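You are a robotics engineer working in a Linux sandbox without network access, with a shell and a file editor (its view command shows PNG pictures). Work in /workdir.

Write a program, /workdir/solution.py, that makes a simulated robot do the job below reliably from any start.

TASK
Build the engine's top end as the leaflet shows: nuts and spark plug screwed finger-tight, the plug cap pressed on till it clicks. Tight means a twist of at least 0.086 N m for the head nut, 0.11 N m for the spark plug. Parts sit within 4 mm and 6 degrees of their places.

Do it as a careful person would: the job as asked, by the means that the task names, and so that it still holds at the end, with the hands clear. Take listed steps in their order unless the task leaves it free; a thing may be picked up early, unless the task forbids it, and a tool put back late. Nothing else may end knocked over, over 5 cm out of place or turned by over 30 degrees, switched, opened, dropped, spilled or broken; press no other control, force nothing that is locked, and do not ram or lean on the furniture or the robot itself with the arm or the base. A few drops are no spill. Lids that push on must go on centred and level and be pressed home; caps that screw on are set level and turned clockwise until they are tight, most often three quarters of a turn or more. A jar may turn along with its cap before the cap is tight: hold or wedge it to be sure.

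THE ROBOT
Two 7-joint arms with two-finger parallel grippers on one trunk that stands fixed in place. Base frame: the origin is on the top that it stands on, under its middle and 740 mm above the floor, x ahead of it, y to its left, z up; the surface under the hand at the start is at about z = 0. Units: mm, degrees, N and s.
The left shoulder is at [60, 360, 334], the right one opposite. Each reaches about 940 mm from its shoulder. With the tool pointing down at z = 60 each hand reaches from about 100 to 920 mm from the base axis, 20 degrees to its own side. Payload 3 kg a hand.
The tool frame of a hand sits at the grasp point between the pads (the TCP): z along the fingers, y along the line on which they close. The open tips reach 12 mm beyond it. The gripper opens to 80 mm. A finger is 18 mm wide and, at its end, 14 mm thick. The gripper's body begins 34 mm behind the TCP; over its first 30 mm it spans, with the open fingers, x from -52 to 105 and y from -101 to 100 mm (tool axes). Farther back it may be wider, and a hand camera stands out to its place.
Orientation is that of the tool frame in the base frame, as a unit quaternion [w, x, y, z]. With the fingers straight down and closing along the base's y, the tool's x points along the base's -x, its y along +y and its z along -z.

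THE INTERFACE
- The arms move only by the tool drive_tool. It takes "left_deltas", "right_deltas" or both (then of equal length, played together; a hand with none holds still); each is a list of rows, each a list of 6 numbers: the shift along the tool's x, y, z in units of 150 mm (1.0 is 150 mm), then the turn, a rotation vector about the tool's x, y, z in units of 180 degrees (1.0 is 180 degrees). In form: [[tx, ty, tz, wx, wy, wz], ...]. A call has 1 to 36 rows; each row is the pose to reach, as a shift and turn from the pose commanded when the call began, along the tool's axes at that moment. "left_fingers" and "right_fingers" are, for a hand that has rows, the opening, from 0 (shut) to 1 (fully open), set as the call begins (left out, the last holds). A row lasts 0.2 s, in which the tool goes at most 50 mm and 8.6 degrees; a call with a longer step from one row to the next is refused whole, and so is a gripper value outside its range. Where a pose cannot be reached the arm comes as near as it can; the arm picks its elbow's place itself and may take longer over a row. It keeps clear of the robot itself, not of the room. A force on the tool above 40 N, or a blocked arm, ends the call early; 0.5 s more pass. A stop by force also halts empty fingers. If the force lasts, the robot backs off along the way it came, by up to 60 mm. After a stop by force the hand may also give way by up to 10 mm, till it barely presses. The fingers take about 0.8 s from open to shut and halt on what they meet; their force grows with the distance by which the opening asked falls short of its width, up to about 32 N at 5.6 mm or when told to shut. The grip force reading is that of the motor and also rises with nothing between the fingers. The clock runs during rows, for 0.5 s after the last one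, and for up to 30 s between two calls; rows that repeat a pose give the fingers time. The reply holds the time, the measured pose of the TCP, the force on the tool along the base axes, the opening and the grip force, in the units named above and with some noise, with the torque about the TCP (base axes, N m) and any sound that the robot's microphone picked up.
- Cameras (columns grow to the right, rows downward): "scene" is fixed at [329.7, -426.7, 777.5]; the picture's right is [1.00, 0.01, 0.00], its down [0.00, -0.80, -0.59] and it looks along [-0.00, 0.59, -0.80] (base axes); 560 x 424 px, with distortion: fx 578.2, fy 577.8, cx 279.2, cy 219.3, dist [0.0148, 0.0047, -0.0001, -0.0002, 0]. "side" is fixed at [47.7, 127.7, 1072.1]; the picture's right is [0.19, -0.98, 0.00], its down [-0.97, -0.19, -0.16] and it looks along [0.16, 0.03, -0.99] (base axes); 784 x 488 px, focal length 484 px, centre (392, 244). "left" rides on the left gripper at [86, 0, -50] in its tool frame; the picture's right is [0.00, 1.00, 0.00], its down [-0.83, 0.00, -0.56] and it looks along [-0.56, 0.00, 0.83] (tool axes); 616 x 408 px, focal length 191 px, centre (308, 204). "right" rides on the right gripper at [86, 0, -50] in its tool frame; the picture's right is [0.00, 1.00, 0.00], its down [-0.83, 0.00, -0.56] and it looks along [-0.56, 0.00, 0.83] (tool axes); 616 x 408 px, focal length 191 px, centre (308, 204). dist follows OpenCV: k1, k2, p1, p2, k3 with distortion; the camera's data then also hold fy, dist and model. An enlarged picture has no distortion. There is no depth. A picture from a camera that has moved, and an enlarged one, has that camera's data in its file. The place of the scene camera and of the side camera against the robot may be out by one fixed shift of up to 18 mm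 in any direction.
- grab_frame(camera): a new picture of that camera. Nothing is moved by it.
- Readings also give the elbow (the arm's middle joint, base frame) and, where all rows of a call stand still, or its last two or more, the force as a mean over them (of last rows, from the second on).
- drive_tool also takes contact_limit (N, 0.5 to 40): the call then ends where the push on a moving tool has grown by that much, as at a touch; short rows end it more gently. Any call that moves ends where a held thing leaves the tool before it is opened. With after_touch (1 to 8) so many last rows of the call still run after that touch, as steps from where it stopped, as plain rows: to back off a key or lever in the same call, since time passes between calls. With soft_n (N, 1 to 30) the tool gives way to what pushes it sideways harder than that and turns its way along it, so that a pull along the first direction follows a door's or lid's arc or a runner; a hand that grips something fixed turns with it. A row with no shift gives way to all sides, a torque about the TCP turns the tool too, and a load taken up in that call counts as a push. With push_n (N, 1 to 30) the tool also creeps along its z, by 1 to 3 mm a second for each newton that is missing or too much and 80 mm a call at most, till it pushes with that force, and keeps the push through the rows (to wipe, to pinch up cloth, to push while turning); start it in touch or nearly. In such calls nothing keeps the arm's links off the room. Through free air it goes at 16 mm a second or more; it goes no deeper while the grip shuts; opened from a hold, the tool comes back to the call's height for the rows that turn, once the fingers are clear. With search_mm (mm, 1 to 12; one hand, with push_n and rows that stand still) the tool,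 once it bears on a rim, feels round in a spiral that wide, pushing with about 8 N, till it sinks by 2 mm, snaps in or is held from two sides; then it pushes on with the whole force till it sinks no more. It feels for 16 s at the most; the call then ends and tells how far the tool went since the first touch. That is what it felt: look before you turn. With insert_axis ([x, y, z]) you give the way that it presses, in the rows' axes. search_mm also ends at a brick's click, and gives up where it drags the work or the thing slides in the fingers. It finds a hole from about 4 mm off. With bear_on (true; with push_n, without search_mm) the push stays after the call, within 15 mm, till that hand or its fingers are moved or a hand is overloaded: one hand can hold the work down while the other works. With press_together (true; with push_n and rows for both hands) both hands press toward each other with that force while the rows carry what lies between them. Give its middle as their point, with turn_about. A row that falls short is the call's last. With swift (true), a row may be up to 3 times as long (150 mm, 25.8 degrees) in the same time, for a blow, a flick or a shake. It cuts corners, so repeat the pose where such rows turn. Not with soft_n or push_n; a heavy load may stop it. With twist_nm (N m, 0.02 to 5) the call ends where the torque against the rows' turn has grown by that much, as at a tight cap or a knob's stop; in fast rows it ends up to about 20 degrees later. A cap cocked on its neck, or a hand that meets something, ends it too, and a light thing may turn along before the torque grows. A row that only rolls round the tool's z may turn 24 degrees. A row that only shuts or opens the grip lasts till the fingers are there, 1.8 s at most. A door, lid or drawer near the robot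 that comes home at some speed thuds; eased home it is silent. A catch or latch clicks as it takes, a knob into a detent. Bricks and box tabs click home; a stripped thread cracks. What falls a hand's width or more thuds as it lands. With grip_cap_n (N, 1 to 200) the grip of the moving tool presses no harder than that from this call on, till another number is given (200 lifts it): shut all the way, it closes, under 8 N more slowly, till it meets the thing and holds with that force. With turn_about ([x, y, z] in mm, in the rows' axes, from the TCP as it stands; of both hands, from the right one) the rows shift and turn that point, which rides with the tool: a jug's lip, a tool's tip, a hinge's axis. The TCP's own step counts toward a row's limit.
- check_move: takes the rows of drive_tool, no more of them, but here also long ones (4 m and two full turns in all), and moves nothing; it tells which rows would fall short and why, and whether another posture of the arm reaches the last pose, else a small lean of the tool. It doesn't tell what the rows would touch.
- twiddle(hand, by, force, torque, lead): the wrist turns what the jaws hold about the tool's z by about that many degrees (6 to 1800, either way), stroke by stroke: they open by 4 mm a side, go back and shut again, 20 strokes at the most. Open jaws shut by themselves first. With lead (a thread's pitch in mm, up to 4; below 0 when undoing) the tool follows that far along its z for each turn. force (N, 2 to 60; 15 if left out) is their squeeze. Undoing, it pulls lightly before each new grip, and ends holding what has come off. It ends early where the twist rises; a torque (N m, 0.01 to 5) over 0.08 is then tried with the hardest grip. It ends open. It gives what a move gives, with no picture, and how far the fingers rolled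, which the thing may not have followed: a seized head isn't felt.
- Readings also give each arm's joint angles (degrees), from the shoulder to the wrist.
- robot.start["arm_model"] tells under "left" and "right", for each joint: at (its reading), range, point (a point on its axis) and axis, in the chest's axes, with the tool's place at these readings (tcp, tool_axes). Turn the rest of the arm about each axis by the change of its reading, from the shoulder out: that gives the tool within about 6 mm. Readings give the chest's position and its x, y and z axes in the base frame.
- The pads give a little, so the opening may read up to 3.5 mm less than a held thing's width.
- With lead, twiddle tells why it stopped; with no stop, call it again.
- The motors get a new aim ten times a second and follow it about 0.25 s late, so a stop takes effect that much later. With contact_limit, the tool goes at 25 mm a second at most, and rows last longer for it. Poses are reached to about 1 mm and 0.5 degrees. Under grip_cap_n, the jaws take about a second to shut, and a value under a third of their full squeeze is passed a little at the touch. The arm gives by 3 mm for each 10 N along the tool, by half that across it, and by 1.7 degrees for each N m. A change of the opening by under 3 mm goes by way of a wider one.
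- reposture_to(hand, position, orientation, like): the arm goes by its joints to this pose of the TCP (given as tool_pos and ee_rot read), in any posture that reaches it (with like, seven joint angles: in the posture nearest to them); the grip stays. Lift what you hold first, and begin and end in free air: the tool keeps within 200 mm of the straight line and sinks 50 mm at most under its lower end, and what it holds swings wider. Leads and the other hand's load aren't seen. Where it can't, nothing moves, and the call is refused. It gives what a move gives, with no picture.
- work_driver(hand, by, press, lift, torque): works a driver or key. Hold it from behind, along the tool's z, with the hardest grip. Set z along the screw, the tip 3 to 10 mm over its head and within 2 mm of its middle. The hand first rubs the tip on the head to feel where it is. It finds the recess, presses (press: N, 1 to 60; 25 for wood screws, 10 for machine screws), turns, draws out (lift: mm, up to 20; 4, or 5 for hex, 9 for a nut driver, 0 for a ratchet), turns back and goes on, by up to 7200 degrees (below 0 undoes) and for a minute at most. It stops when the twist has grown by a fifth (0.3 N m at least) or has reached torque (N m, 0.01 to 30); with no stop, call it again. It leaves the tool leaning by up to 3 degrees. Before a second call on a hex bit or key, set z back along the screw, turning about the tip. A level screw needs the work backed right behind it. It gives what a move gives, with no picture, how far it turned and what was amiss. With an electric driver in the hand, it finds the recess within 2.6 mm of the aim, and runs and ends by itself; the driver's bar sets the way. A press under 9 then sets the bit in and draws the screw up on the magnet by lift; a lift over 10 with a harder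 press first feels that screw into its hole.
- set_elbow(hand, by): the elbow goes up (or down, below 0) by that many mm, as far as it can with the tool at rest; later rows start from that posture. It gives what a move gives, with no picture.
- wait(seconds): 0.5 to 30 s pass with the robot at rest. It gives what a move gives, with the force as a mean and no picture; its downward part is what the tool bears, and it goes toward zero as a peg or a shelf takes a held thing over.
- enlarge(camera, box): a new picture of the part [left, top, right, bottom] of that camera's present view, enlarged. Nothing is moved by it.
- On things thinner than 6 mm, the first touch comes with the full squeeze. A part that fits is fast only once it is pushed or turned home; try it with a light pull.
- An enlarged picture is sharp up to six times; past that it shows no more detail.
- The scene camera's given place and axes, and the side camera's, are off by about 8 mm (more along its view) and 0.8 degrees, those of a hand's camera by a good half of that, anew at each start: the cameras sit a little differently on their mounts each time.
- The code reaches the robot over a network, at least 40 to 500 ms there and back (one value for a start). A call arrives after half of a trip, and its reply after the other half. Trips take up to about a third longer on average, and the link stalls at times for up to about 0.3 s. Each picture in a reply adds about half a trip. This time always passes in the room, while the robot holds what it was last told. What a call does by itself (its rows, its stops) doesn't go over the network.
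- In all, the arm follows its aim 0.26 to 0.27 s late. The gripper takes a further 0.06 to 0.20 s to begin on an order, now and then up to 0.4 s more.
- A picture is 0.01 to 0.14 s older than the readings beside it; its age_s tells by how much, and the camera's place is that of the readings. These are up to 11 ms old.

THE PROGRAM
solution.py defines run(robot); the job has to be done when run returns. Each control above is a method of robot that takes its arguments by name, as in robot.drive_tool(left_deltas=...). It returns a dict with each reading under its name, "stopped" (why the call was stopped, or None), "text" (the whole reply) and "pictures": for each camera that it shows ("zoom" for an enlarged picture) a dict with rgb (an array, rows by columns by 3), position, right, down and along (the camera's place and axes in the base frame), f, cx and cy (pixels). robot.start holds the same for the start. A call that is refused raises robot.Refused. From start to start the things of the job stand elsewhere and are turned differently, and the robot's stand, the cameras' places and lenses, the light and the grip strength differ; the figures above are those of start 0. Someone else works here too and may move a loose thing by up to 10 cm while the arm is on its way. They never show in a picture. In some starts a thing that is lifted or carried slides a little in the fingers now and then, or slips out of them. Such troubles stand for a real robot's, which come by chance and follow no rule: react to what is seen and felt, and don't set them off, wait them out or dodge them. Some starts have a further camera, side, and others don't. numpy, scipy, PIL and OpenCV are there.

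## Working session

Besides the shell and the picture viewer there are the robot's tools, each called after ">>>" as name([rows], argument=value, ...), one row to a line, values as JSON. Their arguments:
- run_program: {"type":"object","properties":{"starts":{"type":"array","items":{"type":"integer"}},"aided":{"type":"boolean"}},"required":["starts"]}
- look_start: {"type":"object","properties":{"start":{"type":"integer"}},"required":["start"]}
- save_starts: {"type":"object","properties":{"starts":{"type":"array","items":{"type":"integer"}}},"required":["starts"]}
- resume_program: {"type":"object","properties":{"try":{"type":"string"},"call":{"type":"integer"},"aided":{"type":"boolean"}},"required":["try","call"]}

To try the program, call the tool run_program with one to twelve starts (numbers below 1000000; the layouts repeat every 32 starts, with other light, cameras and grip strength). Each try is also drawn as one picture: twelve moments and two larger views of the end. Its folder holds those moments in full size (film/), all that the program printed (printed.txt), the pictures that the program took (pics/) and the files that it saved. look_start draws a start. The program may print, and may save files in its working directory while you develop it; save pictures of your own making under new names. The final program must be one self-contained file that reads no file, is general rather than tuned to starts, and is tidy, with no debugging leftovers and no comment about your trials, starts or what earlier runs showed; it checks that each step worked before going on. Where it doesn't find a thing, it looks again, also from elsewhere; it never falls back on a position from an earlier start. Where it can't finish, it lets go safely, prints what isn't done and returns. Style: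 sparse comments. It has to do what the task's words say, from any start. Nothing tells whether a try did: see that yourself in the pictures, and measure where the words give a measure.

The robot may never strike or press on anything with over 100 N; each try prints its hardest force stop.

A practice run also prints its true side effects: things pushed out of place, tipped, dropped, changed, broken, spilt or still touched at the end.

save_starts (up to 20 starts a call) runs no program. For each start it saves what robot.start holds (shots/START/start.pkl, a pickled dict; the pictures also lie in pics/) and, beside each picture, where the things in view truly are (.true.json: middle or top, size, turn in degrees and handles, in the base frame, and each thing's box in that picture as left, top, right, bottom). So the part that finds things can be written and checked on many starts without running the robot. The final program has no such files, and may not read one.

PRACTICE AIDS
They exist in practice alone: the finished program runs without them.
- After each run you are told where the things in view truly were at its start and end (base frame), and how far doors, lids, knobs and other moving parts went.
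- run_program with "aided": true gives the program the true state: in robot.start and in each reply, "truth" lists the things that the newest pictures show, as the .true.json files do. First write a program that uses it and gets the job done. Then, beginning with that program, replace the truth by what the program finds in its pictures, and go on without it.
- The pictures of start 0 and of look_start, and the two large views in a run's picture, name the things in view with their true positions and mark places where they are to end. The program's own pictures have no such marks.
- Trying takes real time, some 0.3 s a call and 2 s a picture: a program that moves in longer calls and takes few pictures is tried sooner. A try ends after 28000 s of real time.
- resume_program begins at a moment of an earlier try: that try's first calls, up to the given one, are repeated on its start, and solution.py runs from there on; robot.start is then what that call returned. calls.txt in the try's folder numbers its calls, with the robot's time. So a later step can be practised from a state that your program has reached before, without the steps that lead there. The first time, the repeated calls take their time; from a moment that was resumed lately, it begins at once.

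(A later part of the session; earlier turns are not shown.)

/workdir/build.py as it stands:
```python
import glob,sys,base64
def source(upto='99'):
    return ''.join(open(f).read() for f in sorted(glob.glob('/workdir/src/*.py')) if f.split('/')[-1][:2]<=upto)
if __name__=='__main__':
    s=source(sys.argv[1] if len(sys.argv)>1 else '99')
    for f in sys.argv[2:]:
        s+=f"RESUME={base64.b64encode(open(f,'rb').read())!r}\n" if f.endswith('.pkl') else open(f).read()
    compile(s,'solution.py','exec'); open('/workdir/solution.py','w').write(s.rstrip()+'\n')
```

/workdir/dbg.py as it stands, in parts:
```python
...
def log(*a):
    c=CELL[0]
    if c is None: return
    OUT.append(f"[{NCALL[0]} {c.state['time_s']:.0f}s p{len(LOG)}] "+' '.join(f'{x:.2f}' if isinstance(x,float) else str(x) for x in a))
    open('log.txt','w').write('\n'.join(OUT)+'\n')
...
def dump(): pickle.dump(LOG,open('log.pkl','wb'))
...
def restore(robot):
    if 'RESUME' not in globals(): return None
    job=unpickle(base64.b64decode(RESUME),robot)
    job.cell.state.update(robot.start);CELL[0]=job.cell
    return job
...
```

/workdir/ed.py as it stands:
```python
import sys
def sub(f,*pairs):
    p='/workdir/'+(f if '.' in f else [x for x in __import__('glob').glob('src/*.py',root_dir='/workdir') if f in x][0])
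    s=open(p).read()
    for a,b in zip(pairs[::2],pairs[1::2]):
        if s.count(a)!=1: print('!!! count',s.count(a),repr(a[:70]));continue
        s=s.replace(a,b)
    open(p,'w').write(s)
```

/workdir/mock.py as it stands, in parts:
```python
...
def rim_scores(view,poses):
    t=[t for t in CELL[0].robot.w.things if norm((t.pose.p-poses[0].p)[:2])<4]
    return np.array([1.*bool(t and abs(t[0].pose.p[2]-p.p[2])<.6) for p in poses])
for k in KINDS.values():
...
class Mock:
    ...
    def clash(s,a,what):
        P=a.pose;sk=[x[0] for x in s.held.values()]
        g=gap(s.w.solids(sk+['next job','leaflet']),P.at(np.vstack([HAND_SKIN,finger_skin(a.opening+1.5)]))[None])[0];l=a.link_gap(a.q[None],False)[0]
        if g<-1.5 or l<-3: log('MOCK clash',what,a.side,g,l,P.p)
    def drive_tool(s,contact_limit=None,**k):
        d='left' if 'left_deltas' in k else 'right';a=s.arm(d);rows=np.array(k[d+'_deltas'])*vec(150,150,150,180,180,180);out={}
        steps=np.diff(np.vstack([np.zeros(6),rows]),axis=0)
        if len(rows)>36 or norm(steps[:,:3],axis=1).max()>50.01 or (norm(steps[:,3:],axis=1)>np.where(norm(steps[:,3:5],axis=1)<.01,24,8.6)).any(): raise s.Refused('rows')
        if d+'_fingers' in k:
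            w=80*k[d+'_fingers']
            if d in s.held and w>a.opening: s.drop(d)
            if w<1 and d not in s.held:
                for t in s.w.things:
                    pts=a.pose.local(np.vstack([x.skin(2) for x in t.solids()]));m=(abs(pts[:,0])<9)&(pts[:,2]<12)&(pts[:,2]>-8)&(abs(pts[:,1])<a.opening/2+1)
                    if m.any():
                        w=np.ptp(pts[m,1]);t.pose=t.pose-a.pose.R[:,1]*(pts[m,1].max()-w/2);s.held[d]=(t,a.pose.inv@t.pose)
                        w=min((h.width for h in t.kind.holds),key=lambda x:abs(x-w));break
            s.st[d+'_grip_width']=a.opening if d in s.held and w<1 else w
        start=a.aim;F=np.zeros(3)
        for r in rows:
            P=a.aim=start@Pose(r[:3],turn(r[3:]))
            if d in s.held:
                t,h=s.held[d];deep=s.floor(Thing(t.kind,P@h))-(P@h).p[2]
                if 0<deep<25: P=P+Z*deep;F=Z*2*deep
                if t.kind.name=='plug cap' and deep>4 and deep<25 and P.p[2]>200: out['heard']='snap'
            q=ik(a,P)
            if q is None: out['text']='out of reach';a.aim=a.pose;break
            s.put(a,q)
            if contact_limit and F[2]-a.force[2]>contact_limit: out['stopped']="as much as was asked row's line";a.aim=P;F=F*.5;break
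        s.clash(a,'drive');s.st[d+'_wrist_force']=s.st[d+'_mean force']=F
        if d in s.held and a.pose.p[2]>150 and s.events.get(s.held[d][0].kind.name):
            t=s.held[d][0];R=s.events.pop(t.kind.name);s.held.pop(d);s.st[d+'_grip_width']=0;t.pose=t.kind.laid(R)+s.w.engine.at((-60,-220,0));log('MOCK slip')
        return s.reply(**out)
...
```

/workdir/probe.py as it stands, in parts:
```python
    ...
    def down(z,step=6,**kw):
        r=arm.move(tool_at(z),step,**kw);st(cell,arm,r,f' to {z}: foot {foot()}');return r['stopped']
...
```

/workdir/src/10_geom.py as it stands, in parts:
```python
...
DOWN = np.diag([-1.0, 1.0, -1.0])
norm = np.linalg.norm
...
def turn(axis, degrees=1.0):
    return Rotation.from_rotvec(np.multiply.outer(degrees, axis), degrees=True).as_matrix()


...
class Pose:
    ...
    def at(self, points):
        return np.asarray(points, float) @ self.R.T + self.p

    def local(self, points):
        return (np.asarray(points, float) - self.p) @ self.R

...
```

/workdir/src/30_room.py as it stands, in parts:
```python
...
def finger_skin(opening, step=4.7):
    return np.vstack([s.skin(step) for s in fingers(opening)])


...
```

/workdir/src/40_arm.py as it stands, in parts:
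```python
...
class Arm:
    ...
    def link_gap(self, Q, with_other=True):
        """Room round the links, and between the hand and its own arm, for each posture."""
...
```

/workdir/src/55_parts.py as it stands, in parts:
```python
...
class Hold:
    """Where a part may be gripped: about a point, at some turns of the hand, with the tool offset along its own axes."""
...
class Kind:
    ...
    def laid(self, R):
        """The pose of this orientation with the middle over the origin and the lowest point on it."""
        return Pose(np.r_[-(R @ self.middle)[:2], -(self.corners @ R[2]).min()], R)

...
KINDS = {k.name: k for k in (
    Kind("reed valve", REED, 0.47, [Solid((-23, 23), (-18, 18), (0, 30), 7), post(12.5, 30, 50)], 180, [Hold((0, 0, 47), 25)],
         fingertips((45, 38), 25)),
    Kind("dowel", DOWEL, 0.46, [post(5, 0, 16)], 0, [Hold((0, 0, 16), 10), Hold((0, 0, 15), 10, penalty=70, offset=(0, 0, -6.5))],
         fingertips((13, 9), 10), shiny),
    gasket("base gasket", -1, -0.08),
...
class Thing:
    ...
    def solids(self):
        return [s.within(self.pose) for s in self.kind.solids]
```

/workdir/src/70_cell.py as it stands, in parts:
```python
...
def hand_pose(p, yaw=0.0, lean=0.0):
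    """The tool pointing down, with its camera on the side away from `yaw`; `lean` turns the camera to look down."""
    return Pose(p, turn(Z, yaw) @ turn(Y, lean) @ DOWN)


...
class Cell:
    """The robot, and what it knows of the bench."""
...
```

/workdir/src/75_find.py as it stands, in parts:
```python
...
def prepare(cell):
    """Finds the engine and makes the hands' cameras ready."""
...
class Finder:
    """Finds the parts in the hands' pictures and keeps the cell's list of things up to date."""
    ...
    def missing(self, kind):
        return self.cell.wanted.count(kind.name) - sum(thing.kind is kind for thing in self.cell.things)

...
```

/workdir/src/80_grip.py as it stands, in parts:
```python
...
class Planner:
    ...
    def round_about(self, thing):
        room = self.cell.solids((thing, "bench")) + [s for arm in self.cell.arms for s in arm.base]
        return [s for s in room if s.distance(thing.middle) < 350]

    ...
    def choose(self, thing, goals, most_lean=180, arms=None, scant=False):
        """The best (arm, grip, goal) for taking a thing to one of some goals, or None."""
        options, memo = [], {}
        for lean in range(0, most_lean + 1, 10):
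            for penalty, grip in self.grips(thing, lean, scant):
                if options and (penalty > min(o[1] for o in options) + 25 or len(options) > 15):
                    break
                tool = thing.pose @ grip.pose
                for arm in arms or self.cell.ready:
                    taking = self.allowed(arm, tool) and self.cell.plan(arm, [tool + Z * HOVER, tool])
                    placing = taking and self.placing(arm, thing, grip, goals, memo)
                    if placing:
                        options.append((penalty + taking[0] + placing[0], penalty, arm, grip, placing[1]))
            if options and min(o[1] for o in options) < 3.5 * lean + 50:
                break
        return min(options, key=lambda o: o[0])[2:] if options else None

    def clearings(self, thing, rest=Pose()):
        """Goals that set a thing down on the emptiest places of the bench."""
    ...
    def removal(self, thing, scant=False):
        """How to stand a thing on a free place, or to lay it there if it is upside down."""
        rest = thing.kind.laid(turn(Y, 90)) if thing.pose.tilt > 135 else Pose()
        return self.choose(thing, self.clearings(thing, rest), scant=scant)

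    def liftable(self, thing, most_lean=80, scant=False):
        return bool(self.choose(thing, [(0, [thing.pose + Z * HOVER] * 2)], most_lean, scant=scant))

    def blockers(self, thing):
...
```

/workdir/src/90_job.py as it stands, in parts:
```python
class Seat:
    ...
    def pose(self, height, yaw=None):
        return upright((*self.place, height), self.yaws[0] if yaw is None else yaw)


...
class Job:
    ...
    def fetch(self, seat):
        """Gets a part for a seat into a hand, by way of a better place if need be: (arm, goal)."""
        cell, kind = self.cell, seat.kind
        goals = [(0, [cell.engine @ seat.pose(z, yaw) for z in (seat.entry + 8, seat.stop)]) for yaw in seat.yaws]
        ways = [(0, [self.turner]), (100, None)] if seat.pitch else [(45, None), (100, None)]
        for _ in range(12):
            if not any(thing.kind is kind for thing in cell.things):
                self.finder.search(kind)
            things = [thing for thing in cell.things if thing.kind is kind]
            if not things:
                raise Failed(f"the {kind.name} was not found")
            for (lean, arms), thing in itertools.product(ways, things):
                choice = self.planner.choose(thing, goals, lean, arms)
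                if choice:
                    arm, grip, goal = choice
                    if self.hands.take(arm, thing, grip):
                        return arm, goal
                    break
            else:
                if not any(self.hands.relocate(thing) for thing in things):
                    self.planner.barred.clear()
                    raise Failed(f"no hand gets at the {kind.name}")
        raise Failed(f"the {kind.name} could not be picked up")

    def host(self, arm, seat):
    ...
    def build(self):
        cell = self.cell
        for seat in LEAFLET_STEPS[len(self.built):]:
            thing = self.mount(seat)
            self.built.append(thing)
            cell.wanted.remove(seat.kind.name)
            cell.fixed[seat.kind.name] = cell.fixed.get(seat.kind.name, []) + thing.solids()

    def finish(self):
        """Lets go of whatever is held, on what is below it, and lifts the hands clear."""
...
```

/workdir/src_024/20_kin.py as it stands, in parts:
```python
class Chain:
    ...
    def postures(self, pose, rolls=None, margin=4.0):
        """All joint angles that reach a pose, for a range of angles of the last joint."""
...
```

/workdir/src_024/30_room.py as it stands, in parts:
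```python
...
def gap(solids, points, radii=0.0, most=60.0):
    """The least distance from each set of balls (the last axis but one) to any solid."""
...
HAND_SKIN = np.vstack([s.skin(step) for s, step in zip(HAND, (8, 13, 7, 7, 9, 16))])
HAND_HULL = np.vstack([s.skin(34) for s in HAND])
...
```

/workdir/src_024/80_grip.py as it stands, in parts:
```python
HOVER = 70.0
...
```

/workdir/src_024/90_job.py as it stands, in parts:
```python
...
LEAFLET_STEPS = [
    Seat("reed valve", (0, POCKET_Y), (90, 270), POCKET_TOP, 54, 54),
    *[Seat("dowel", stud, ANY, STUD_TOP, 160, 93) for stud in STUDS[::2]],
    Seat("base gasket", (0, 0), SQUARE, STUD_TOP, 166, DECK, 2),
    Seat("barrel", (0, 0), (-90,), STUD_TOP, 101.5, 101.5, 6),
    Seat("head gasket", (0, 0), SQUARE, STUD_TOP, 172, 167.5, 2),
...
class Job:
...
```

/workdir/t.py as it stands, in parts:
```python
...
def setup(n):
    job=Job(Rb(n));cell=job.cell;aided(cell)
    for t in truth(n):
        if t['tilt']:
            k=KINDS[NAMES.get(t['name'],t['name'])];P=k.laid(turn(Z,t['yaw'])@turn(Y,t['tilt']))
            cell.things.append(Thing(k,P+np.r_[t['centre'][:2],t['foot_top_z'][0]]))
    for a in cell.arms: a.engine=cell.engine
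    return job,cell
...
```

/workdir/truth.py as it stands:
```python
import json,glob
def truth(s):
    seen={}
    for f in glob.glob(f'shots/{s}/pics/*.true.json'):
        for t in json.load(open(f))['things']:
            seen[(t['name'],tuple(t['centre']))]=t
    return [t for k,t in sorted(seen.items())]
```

```bash
cd /workdir; cat > t7.py <<'EOF'
from t import *
def why(n,name,near,built=0,holds=None,leans=range(-60,61,5)):
    job,cell=setup(n);P=job.planner
    t=min((t for t in cell.things if t.kind.name==name),key=lambda t:norm(cell.engine.local(t.middle)[:2]-near));cell.things=[t]
    for seat in LEAFLET_STEPS[:built]: cell.fixed[seat.kind.name]=cell.fixed.get(seat.kind.name,[])+Thing(seat.kind,cell.engine@seat.pose(seat.rest)).solids()
    groups={k:v for k,v in cell.fixed.items()};groups['base']=[s for a in cell.arms for s in a.base]
    res=[]
    for h in holds or t.kind.holds+list(t.kind.scant_holds):
      for yaw in (range(0,360,5) if len(h.yaws)>30 else h.yaws):
        for lean in leans:
            tool=t.pose@hand_pose(h.point,yaw,lean)@Pose(h.offset)
            if abs(tool.R[2,1])>.3 or (tool@Pose(R=DOWN)).tilt>82: continue
            o=h.width+7;tool+=Z*max(0,1.5-tool.at(finger_skin(o))[:,2].min())
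            pts=tool.at(np.vstack([HAND_HULL]))
            g={k:gap(v,pts,most=20) for k,v in groups.items()};k=min(g,key=g.get)
            if g[k]>-3:
                pts=np.array([(tool+Z*z).at(HAND_SKIN) for z in (0,20,40,70)]);g={k:gap(v,pts,most=20).min() for k,v in groups.items() if k!='bench'}|{'bench':pts[...,2].min()-2}
                g['tips']=gap(P.round_about(t),tool.at(finger_skin(o)),most=20)+1;k=min(g,key=g.get)
                res.append((float(g[k]),k,yaw,lean,tuple(map(float,h.point)),h.offset,tool))
    res.sort(key=lambda r:-r[0]);print('==',n,name,len(res))
    for r in res[:5]:
        lg=[]
        for a in cell.ready:
            Q=a.chain.postures(r[-1]);Q=Q[(abs(Q[:,0])<150)&(abs(Q[:,2])<100)]
            lg.append(round(a.link_gap(Q,False).max()) if len(Q) else None)
        print(f'{r[0]:.1f}',*r[1:-1],lg)
if __name__=='__main__':
  D=[Hold((0,0,16),10),Hold((0,0,13),10,offset=(0,0,-8))]
  why(13,'dowel',(-241,-121),0,D);why(14,'dowel',(95,0),0,D);why(31,'head gasket',(0,0),5);why(31,'head gasket',(0,0),0)
EOF
OMP_NUM_THREADS=1 python3 t7.py; cat da.log db.log
```

```text
== 13 dowel 144
2.2 trunk 285 45 (0.0, 0.0, 13.0) (0, 0, -8) [None, 11]
2.2 trunk 280 45 (0.0, 0.0, 13.0) (0, 0, -8) [None, 16]
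1.4 trunk 280 45 (0.0, 0.0, 16.0) (0, 0, 0) [None, 19]
1.3 bench 280 50 (0.0, 0.0, 13.0) (0, 0, -8) [None, -3]
1.3 bench 285 50 (0.0, 0.0, 13.0) (0, 0, -8) [None, -8]
== 14 dowel 142
9.1 engine 310 35 (0.0, 0.0, 13.0) (0, 0, -8) [-5, -5]
8.7 leaflet 305 35 (0.0, 0.0, 13.0) (0, 0, -8) [-4, -4]
8.7 leaflet 320 35 (0.0, 0.0, 13.0) (0, 0, -8) [-3, -3]
8.7 leaflet 300 35 (0.0, 0.0, 13.0) (0, 0, -8) [-2, -2]
8.6 leaflet 325 35 (0.0, 0.0, 13.0) (0, 0, -8) [-1, -1]
== 31 head gasket 5
-1.1 base 270 15 (6.217248937900877e-15, 28.0, 9.0) (0, 0, 0) [None, -24]
-2.2 base 270 -5 (4.440892098500626e-16, 2.0, 11.0) (0, 0, 0) [9, 7]
-4.5 barrel 270 10 (6.217248937900877e-15, 28.0, 9.0) (0, 0, 0) [None, -6]
-6.0 barrel 270 -25 (0.0, 0.0, 9.0) (0, 0, 0) [41, 4]
-6.1 tips 90 60 (-6.217248937900877e-15, -28.0, 9.0) (0, 0, 0) [18, -6]
== 31 head gasket 55
2.3 tips 270 -20 (-4.440892098500626e-16, -2.0, 11.0) (0, 0, 0) [34, 1]
1.8 tips 270 -15 (0.0, 0.0, 11.0) (0, 0, 0) [27, 1]
1.7 engine 270 -20 (0.0, 0.0, 11.0) (0, 0, 0) [36, 2]
1.6 tips 270 -15 (-4.440892098500626e-16, -2.0, 11.0) (0, 0, 0) [25, 2]
1.4 tips 270 -15 (4.440892098500626e-16, 2.0, 11.0) (0, 0, 0) [29, 0]
```

```bash
cd /workdir; sleep 100; cat da.log db.log; ps aux | grep -E "t4|t\.py" | head; cat t4.py | tail -8
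```

```text
019_start14   base g 1.08(0.9,-0) head 1.08(1.5,0) head g 0.96(0.8,-0) barrel 0.83(0.9,0) reed v 1.07(1.1,-0) nut 1.07(1.1,0) dowel 1.06(0.8) nut 1.02(1.3,-1) nut 1.01(1.0,-1) dowel 1.00(0.7) nut 0.95(1.5,-0) spark  0.83(0.9,4) plug c 0.79(3.8,t90/90) [] 165s
019_start4   base g 1.06(0.9,-0) head 1.02(1.9,-0) barrel 1.01(1.3,-0) head g 0.99(0.5,-0) plug c 1.18(1.2) nut 1.01(1.4,1) nut 0.99(1.3,4) nut 0.99(1.4,-1) dowel 0.99(1.5) nut 0.96(2.5,0) dowel 0.94(0.6) reed v 0.88(1.0,-1) spark  0.56**[ plug[  67. -264.   37.]]** [] 117s
020_start1   head 1.09(1.5,0) base g 1.08(1.0,-0) barrel 1.06(1.0,-0) head g 0.95(0.6,-0) reed v 1.06(1.4,-1) nut 1.04(1.1,0) plug c 1.00(1.7) nut 0.95(1.0,1) nut 0.92(1.5,-0) dowel 0.90(1.4) spark  0.89(1.2,1) nut 0.84(2.2,2) dowel 0.81(0.8) [] 69s
root       356  0.0  0.0      0     0 ?        I<   12:59   0:00 [kworker/R-ext4-rsv-conversion]
root       367  0.0  0.0      0     0 ?        I<   12:59   0:00 [kworker/R-ext4-rsv-conversion]
root      3550  0.0  0.0      0     0 ?        I    16:14   0:00 [kworker/u8:3-ext4-rsv-conversion]
agent     5340  0.0  0.0   4320  2612 ?        S    17:35   0:00 grep -E t4|t\.py
if __name__=='__main__':
  for run in RUNS[int(sys.argv[1])::2][:int(sys.argv[2])]:
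    cell,V,T=setup(run);F=Finder(cell);t0=time.time()
    u=[t for t in T if t['name']=='top end leaflet'][0];U=upright(u['centre'][:2]+[0],u['yaw'])@Pose((0,-97,0))
    cell.fixed['leaflet']=[Solid((-210,210),(0,150),(0,305),0,U@SHEET)]
    print(run,end="")
    F.detect(V,BENCH,LIKELY)
    print('  ',*[judge(cell,T,t)[1] for t in cell.things],[k.name for k in KINDS.values() if F.missing(k)],f'{time.time()-t0:.0f}s',flush=True)
```

```bash
cd /workdir; pkill -f t4.py; cat da.log db.log | tail -n +4; cat > c4.py <<'EOF'
_survey=Finder.survey
def survey(self,*a):
    _survey(self,*a)
    log('survey',[(t.kind.name,*self.cell.engine.local(t.middle).round().tolist(),round(t.pose.tilt),round(float(getattr(t,'score',0)),2)) for t in self.cell.things],'missing',[k.name for k in KINDS.values() if self.missing(k)],f'cpu {time.process_time():.0f}')
Finder.survey=survey
_search=Finder.search
def search(self,kind,around=None,views=()):
    log('search',kind.name,None if around is None else self.cell.engine.local(around))
    _search(self,kind,around,views)
    log('searched',[(*self.cell.engine.local(t.middle).round().tolist(),round(t.pose.tilt),round(float(getattr(t,'score',0)),2)) for t in self.cell.things if t.kind is kind],f'cpu {time.process_time():.0f}')
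Finder.search=search
def run(robot):
    job=None
    try:
        job=restore(robot)
        if job is None:
            job=Job(robot);cell=job.cell
            prepare(cell)
            log('ready',[a.side for a in cell.ready],cell.engine.p,cell.engine.yaw)
            job.finder.survey()
        del LEAFLET_STEPS[STOP:]
        job.build()
    except Failed as e: log('STOPPED',e);print(e)
    except Exception: log(traceback.format_exc());print(traceback.format_exc()[-250:])
    finally:
        try: job.finish()
        finally: dump()
    print('built',len(job.built),'troubles',sum('TROUBLE' in l for l in OUT),f'real {time.time()-T0:.0f} cpu {time.process_time():.0f}')
STOP=13
EOF
python3 - <<'EOF'
from ed import sub
sub('80_','''    def liftable(self, thing, most_lean=80, scant=False):
        return bool(self.choose(thing, [(0, [thing.pose + Z * HOVER] * 2)], most_lean, scant=scant))
''','''    def liftable(self, thing, slant=80, scant=False):
        return bool(self.choose(thing, [(0, [thing.pose + Z * HOVER] * 2)], int(thing.pose.tilt + slant), scant=scant))
''','''        rest = thing.kind.laid(turn(Y, 90)) if thing.pose.tilt > 135 else Pose()
        return self.choose(thing, self.clearings(thing, rest), scant=scant)
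''','''        rest = thing.kind.laid(turn(Y, 90)) if thing.pose.tilt > 135 else Pose()
        choice = self.choose(thing, self.clearings(thing, rest), scant=scant)
        if not choice and 60 < thing.pose.tilt <= 135:
            choice = self.choose(thing, self.clearings(thing, thing.kind.laid(thing.pose.R)), scant=scant)
        return choice
''','"""How to stand a thing on a free place, or to lay it there if it is upside down."""','"""How to stand a thing on a free place or, if that takes too much of a turn, to lay it there."""',
'''for lean in range(0, most_lean + 1, 10):''','''for lean in range(0, most_lean + 1, 5 if scant else 10):''')
sub('mock.py',"s.clash(a,'drive');","s.clash(a,'drive');s.st[d+'_ft_torque']=np.zeros(3);")
EOF
(python3 mock.py 7 > ma.log 2>&1 &); python3 mock.py 1; sleep 5; cat ma.log; grep -E "TROUBLE|clash|FAILED" m/7/log.txt m/1/log.txt | head -20
```

```text
Traceback (most recent call last):
  File "/workdir/mock.py", line 128, in play
    job.build()
    ~~~~~~~~~^^
  File "<string>", line 1958, in build
  File "<string>", line 73, in mount
  File "<string>", line 1953, in mount
Failed: the dowel could not be fitted

1 built 1 calls 230 198s clashes 0 takes 5
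Traceback (most recent call last):
  File "/workdir/mock.py", line 128, in play
    job.build()
    ~~~~~~~~~^^
  File "<string>", line 1958, in build
  File "<string>", line 73, in mount
  File "<string>", line 1953, in mount
Failed: the dowel could not be fitted

7 built 1 calls 156 136s clashes 0 takes 3
m/7/log.txt:[156 156s p20] TROUBLE no hand gets at the dowel
m/7/log.txt:[156 156s p20] TROUBLE no hand gets at the dowel
m/7/log.txt:[156 156s p20] TROUBLE no hand gets at the dowel
m/7/log.txt:[156 156s p20] TROUBLE no hand gets at the dowel
m/7/log.txt:[156 156s p20] TROUBLE no hand gets at the dowel
m/7/log.txt:[156 156s p20] TROUBLE no hand gets at the dowel
m/7/log.txt:[156 156s p20] TROUBLE no hand gets at the dowel
m/7/log.txt:[156 156s p20] FAILED the dowel could not be fitted
m/1/log.txt:[230 230s p26] TROUBLE no hand gets at the dowel
m/1/log.txt:[230 230s p26] TROUBLE no hand gets at the dowel
m/1/log.txt:[230 230s p26] TROUBLE no hand gets at the dowel
m/1/log.txt:[230 230s p26] TROUBLE no hand gets at the dowel
m/1/log.txt:[230 230s p26] TROUBLE no hand gets at the dowel
m/1/log.txt:[230 230s p26] TROUBLE no hand gets at the dowel
m/1/log.txt:[230 230s p26] TROUBLE no hand gets at the dowel
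m/1/log.txt:[230 230s p26] FAILED the dowel could not be fitted
```

```bash
cd /workdir; python3 - <<'EOF'
from ed import sub
sub('mock.py',"np.array([1.*bool","np.array([2.*bool")
sub('90_','''                    self.planner.barred.clear()
''','''                    self.planner.barred.clear()
                    cell.things = [thing for thing in cell.things if thing not in things]
                    cell.lost += [(kind, thing.middle) for thing in things]
''')
EOF
(python3 mock.py 7 > ma.log 2>&1 &); python3 mock.py 1; sleep 5; cat ma.log; grep -E "TROUBLE|clash|FAILED" m/7/log.txt m/1/log.txt | head -20
```

```text
1 built 13 calls 566 89s clashes 0 takes 15
7 built 13 calls 492 62s clashes 0 takes 13
```

```bash
cd /workdir; cat >> c4.py <<'EOF'
LIMIT=4300
_call2=Cell.call
def call2(self,control,**a):
    global LIMIT
    if time.time()-T0>LIMIT: LIMIT+=200;raise RuntimeError('dev time limit')
    return _call2(self,control,**a)
Cell.call=call2
EOF
sed -i 's/^def run(robot):/def run_(robot):/' /dev/null; python3 build.py 99 dbg.py c4.py; (nohup sh -c "python3 t4.py 0 9 > da.log 2>&1; python3 t.py 5 13 14 16 31 2 3 7 17 > ta.log 2>&1" >/dev/null 2>&1 &); (nohup sh -c "python3 t4.py 1 9 > db.log 2>&1; python3 t.py 19 21 23 24 25 26 36 > tb.log 2>&1" >/dev/null 2>&1 &)
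```

```text
sed: couldn't edit /dev/null: not a regular file
```

>>> run_program(starts=[96,97,98,100,103,104,105,115,117,121,123,125])

```text
start 96: the simulator could not run this start; take another

start 97: the simulator could not run this start; take another

start 98: the simulator could not run this start; take another

start 100: the simulator could not run this start; take another

start 103: the program ran to its end; ended at 2295 s after 1039 calls; force stops 0; side effects: none; picture: runs/026_start103/film.png
truly, at the start (base frame, mm): hollow dowel middle [422.0, 177.0, 8.0], turned -104.0 degrees; hollow dowel middle [414.0, 148.0, 8.0], turned 20.0 degrees; base gasket middle [245.0, 400.0, 19.0], turned -90.0 degrees; head gasket middle [245.0, 300.0, 19.0], turned -90.0 degrees; cylinder barrel middle [162.0, 161.0, 33.0], turned 167.0 degrees; cylinder head middle [412.0, 339.0, 12.0], turned 4.0 degrees; reed valve middle [148.0, -117.0, 25.0], turned 0.0 degrees; head nut middle [180.0, 56.0, 9.0], turned 54.0 degrees; head nut middle [128.0, 50.0, 9.0], turned -113.0 degrees; head nut middle [255.0, -9.0, 9.0], turned 33.0 degrees; head nut middle [233.0, -143.0, 9.0], turned -33.0 degrees; spark plug middle [334.0, 13.0, 36.0], turned 68.0 degrees; plug cap middle [174.0, -208.0, 25.0], turned 3.0 degrees; top end leaflet middle [602.0, 138.0, 133.0], turned -89.0 degrees
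truly, at the end (base frame, mm): hollow dowel middle [297.0, 178.0, 101.0], turned -66.0 degrees; hollow dowel middle [297.0, 132.0, 101.0], turned -21.0 degrees; base gasket middle [320.0, 154.0, 101.0], turned -88.0 degrees; head gasket middle [320.0, 155.0, 168.0], turned -90.0 degrees; cylinder barrel middle [308.0, 155.0, 135.0], turned -88.0 degrees; cylinder head middle [319.0, 155.0, 181.0], turned 90.0 degrees; reed valve middle [320.0, 70.0, 79.0], turned -89.0 degrees; head nut middle [297.0, 132.0, 202.0], turned -14.0 degrees; head nut middle [343.0, 132.0, 202.0], turned -133.0 degrees; head nut middle [297.0, 178.0, 202.0], turned -8.0 degrees; head nut middle [343.0, 178.0, 202.0], turned -74.0 degrees; spark plug middle [319.0, 155.0, 223.0], turned 88.0 degrees; plug cap middle [174.0, -208.0, 25.0], turned 3.0 degrees; top end leaflet middle [602.0, 138.0, 133.0], turned -89.0 degrees
"drive_tool", **options)
  File "solution.py", line 2100, in call2
    if time.time()-T0>LIMIT: LIMIT+=200;raise RuntimeError('dev time limit')
                                        ^^^^^^^^^^^^^^^^^^^^^^^^^^^^^^^^^^^^
RuntimeError: dev time limit

built 11 troubles 6 real 4346 cpu 122

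start 104: the simulator could not run this start; take another

start 105: the simulator could not run this start; take another

start 115: the simulator could not run this start; take another

start 117: the simulator could not run this start; take another

start 121: the simulator could not run this start; take another

start 123: the simulator could not run this start; take another

start 125: the simulator could not run this start; take another
```

```bash
cd /workdir; ls runs | tail -14; cat da.log db.log ta.log tb.log; free -m; nproc
```

```text
025_start2
025_start7
026_start100
026_start103
026_start104
026_start105
026_start115
026_start117
026_start121
026_start123
026_start125
026_start96
026_start97
026_start98
019_start4   base g 1.06(0.9,-0) head 1.02(1.9,-0) barrel 1.01(1.3,-0) head g 0.99(0.5,-0) plug c 1.18(1.2) nut 1.01(1.4,1) nut 0.99(1.3,4) nut 0.99(1.4,-1) dowel 0.99(1.5) nut 0.96(2.5,0) dowel 0.94(0.6) reed v 0.88(1.0,-1) spark  0.56**[ plug[  67. -264.   37.]]** [] 138s
020_start1   head 1.09(1.5,0) base g 1.08(1.0,-0) barrel 1.06(1.0,-0) head g 0.95(0.6,-0) reed v 1.06(1.4,-1) nut 1.04(1.1,0) plug c 1.00(1.7) nut 0.95(1.0,1) nut 0.92(1.5,-0) dowel 0.90(1.4) spark  0.89(1.2,1) nut 0.84(2.2,2) dowel 0.81(0.8) [] 712s
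020_start11   head 1.05(2.0,0) base g 1.04(1.0,-0) barrel 1.02(1.0,0) head g 0.91(1.0,-0) plug c 1.21(1.3) spark  1.07(0.7,1) nut 1.06(1.4,-1) nut 1.04(1.6,1) reed v 1.01(1.3,1) nut 0.97(1.6,1) nut 0.96(1.1,-0) dowel 0.94(0.4) dowel 0.94(1.3) [] 23s
020_start16   base g 1.07(1.0,0) head g 0.96(0.9,-0) barrel 0.92(1.1,0) plug c 1.19(0.7) nut 1.08(0.7,-1) reed v 1.07(0.9,0) nut 1.01(1.0,0) nut 1.01(1.0,-0) dowel 0.99(0.3) nut 0.97(0.8,1) spark  0.91(0.6,2) dowel 0.80(1.1) head 0.58(0.8,0) [] 39s
020_start22   base g 1.04(1.1,-0) barrel 0.98(1.3,-1) head 0.97(1.0,0) head g 0.94(1.1,-0) nut 1.02(1.8,-2) nut 1.01(1.6,0) nut 0.97(2.2,-1) reed v 0.97(1.7,-0) spark  0.95(1.0,1) plug c 0.94(2.0) dowel 0.91(1.1) nut 0.90(2.6,-2) dowel 0.85(1.0) [] 37s
020_start28   base g 1.05(0.7,0) head 1.05(0.2,-0) barrel 0.98(0.4,1) head g 0.94(0.6,0) plug c 1.09(1.8) reed v 1.08(1.0,1) nut 1.00(1.7,-1) nut 0.99(0.7,-2) nut 0.89(1.1,1) spark  0.87(1.4,-1) nut 0.87(1.0,2) dowel 0.81(1.1) dowel 0.79(2.0) [] 40s
020_start5   base g 1.08(1.5,0) barrel 1.01(1.0,0) head g 0.97(1.4,0) head 0.93(1.5,-0) reed v 1.07(1.3,0) dowel 1.05(1.3) nut 1.01(1.3,2) plug c 0.97(1.5) nut 0.93(2.0,1) nut 0.93(1.2,-1) nut 0.88(1.7,1) dowel 0.87(1.0) ['spark plug'] 69s
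5 reed v:r dowel:r dowel:l base g:l10 barrel:r head g:r [DRAG head(-41,356)[ 74. -43.]] head:l30 nut:r nut:r nut:r10 [DRAG spark plug(153,-50)[  0. 110.]] nut:r spark :l40 plug c:r 556s
13 reed v:r20 dowel:r **dowel@[]** base g:l10 barrel:r head g:r head:l nut:r nut:r nut:r [nut:l20(7,-149)>(-80,-340)] nut:r spark :r plug c:r 114s
14 [dowel:l35(95,-1)>(-120,-240)] [plug c:r10(77,-137)>(36,174)] reed v:r dowel:r dowel:l [barrel:l20(-58,361)>(-160,-300)] base g:l10 barrel:l head g:r head:l nut:r nut:r nut:r nut:r10 spark :r plug c:l40 71s
16 [plug c:r(-99,-43)>(-160,-200)] reed v:r dowel:r [dowel:r20(-232,-127)>(-20,-280)] dowel:r base g:l10 barrel:l30 head g:l10 head:l20 nut:r nut:r nut:l10 **nut@[]** spark :r plug c:r 96s
31 [spark :r(-54,93)>(-40,-340)] [nut:r(-113,61)>(-20,-240)] reed v:r dowel:r10 dowel:r base g:l10 barrel:r **head gasket@[]** head:l10 nut:r nut:r nut:r nut:r spark :r plug c:r 59s
2 reed v:l10 dowel:r dowel:r base g:l10 barrel:r head g:r head:l nut:r nut:r nut:r nut:r spark :r plug c:r 16s
3 reed v:r dowel:r10 dowel:r10 base g:l10 barrel:r10 head g:r head:r nut:r nut:r nut:r nut:r spark :r plug c:r 19s
7 reed v:r dowel:r30 dowel:l20 base g:l10 barrel:r head g:r head:r nut:r nut:r nut:r nut:r spark :r plug c:l 26s
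17 reed v:l dowel:r dowel:r base g:l10 barrel:r head g:r head:l nut:r nut:r10 nut:l nut:r10 spark :r plug c:r 22s
19 reed v:l dowel:l dowel:l base g:l barrel:l head g:l head:l nut:l nut:l nut:l nut:l10 spark :l plug c:l 13s
21 reed v:r dowel:r dowel:r base g:l10 barrel:r head g:r head:l nut:r nut:r nut:r nut:l20 spark :r plug c:r 20s
23 reed v:r dowel:r dowel:r base g:l10 barrel:r head g:r head:l10 nut:r nut:r nut:r nut:l spark :r plug c:l 17s
24 reed v:r dowel:r dowel:r10 base g:l10 barrel:r30 head g:r head:l nut:r nut:r nut:r nut:r10 spark :r plug c:r 18s
25 reed v:r dowel:l dowel:l30 base g:l10 barrel:r head g:r head:r nut:r nut:r nut:r nut:r spark :r plug c:r 16s
26 reed v:r dowel:r dowel:l base g:l10 barrel:r head g:r head:l nut:r nut:r nut:r nut:l spark :r plug c:r 22s
36 reed v:l dowel:r dowel:l base g:l10 barrel:r head g:r head:l nut:r nut:r nut:r nut:r20 spark :r24 plug c:r 19s
               total        used        free      shared  buff/cache   available
Mem:            3984         358        3504          13         347        3626
Swap:              0           0           0
2
```

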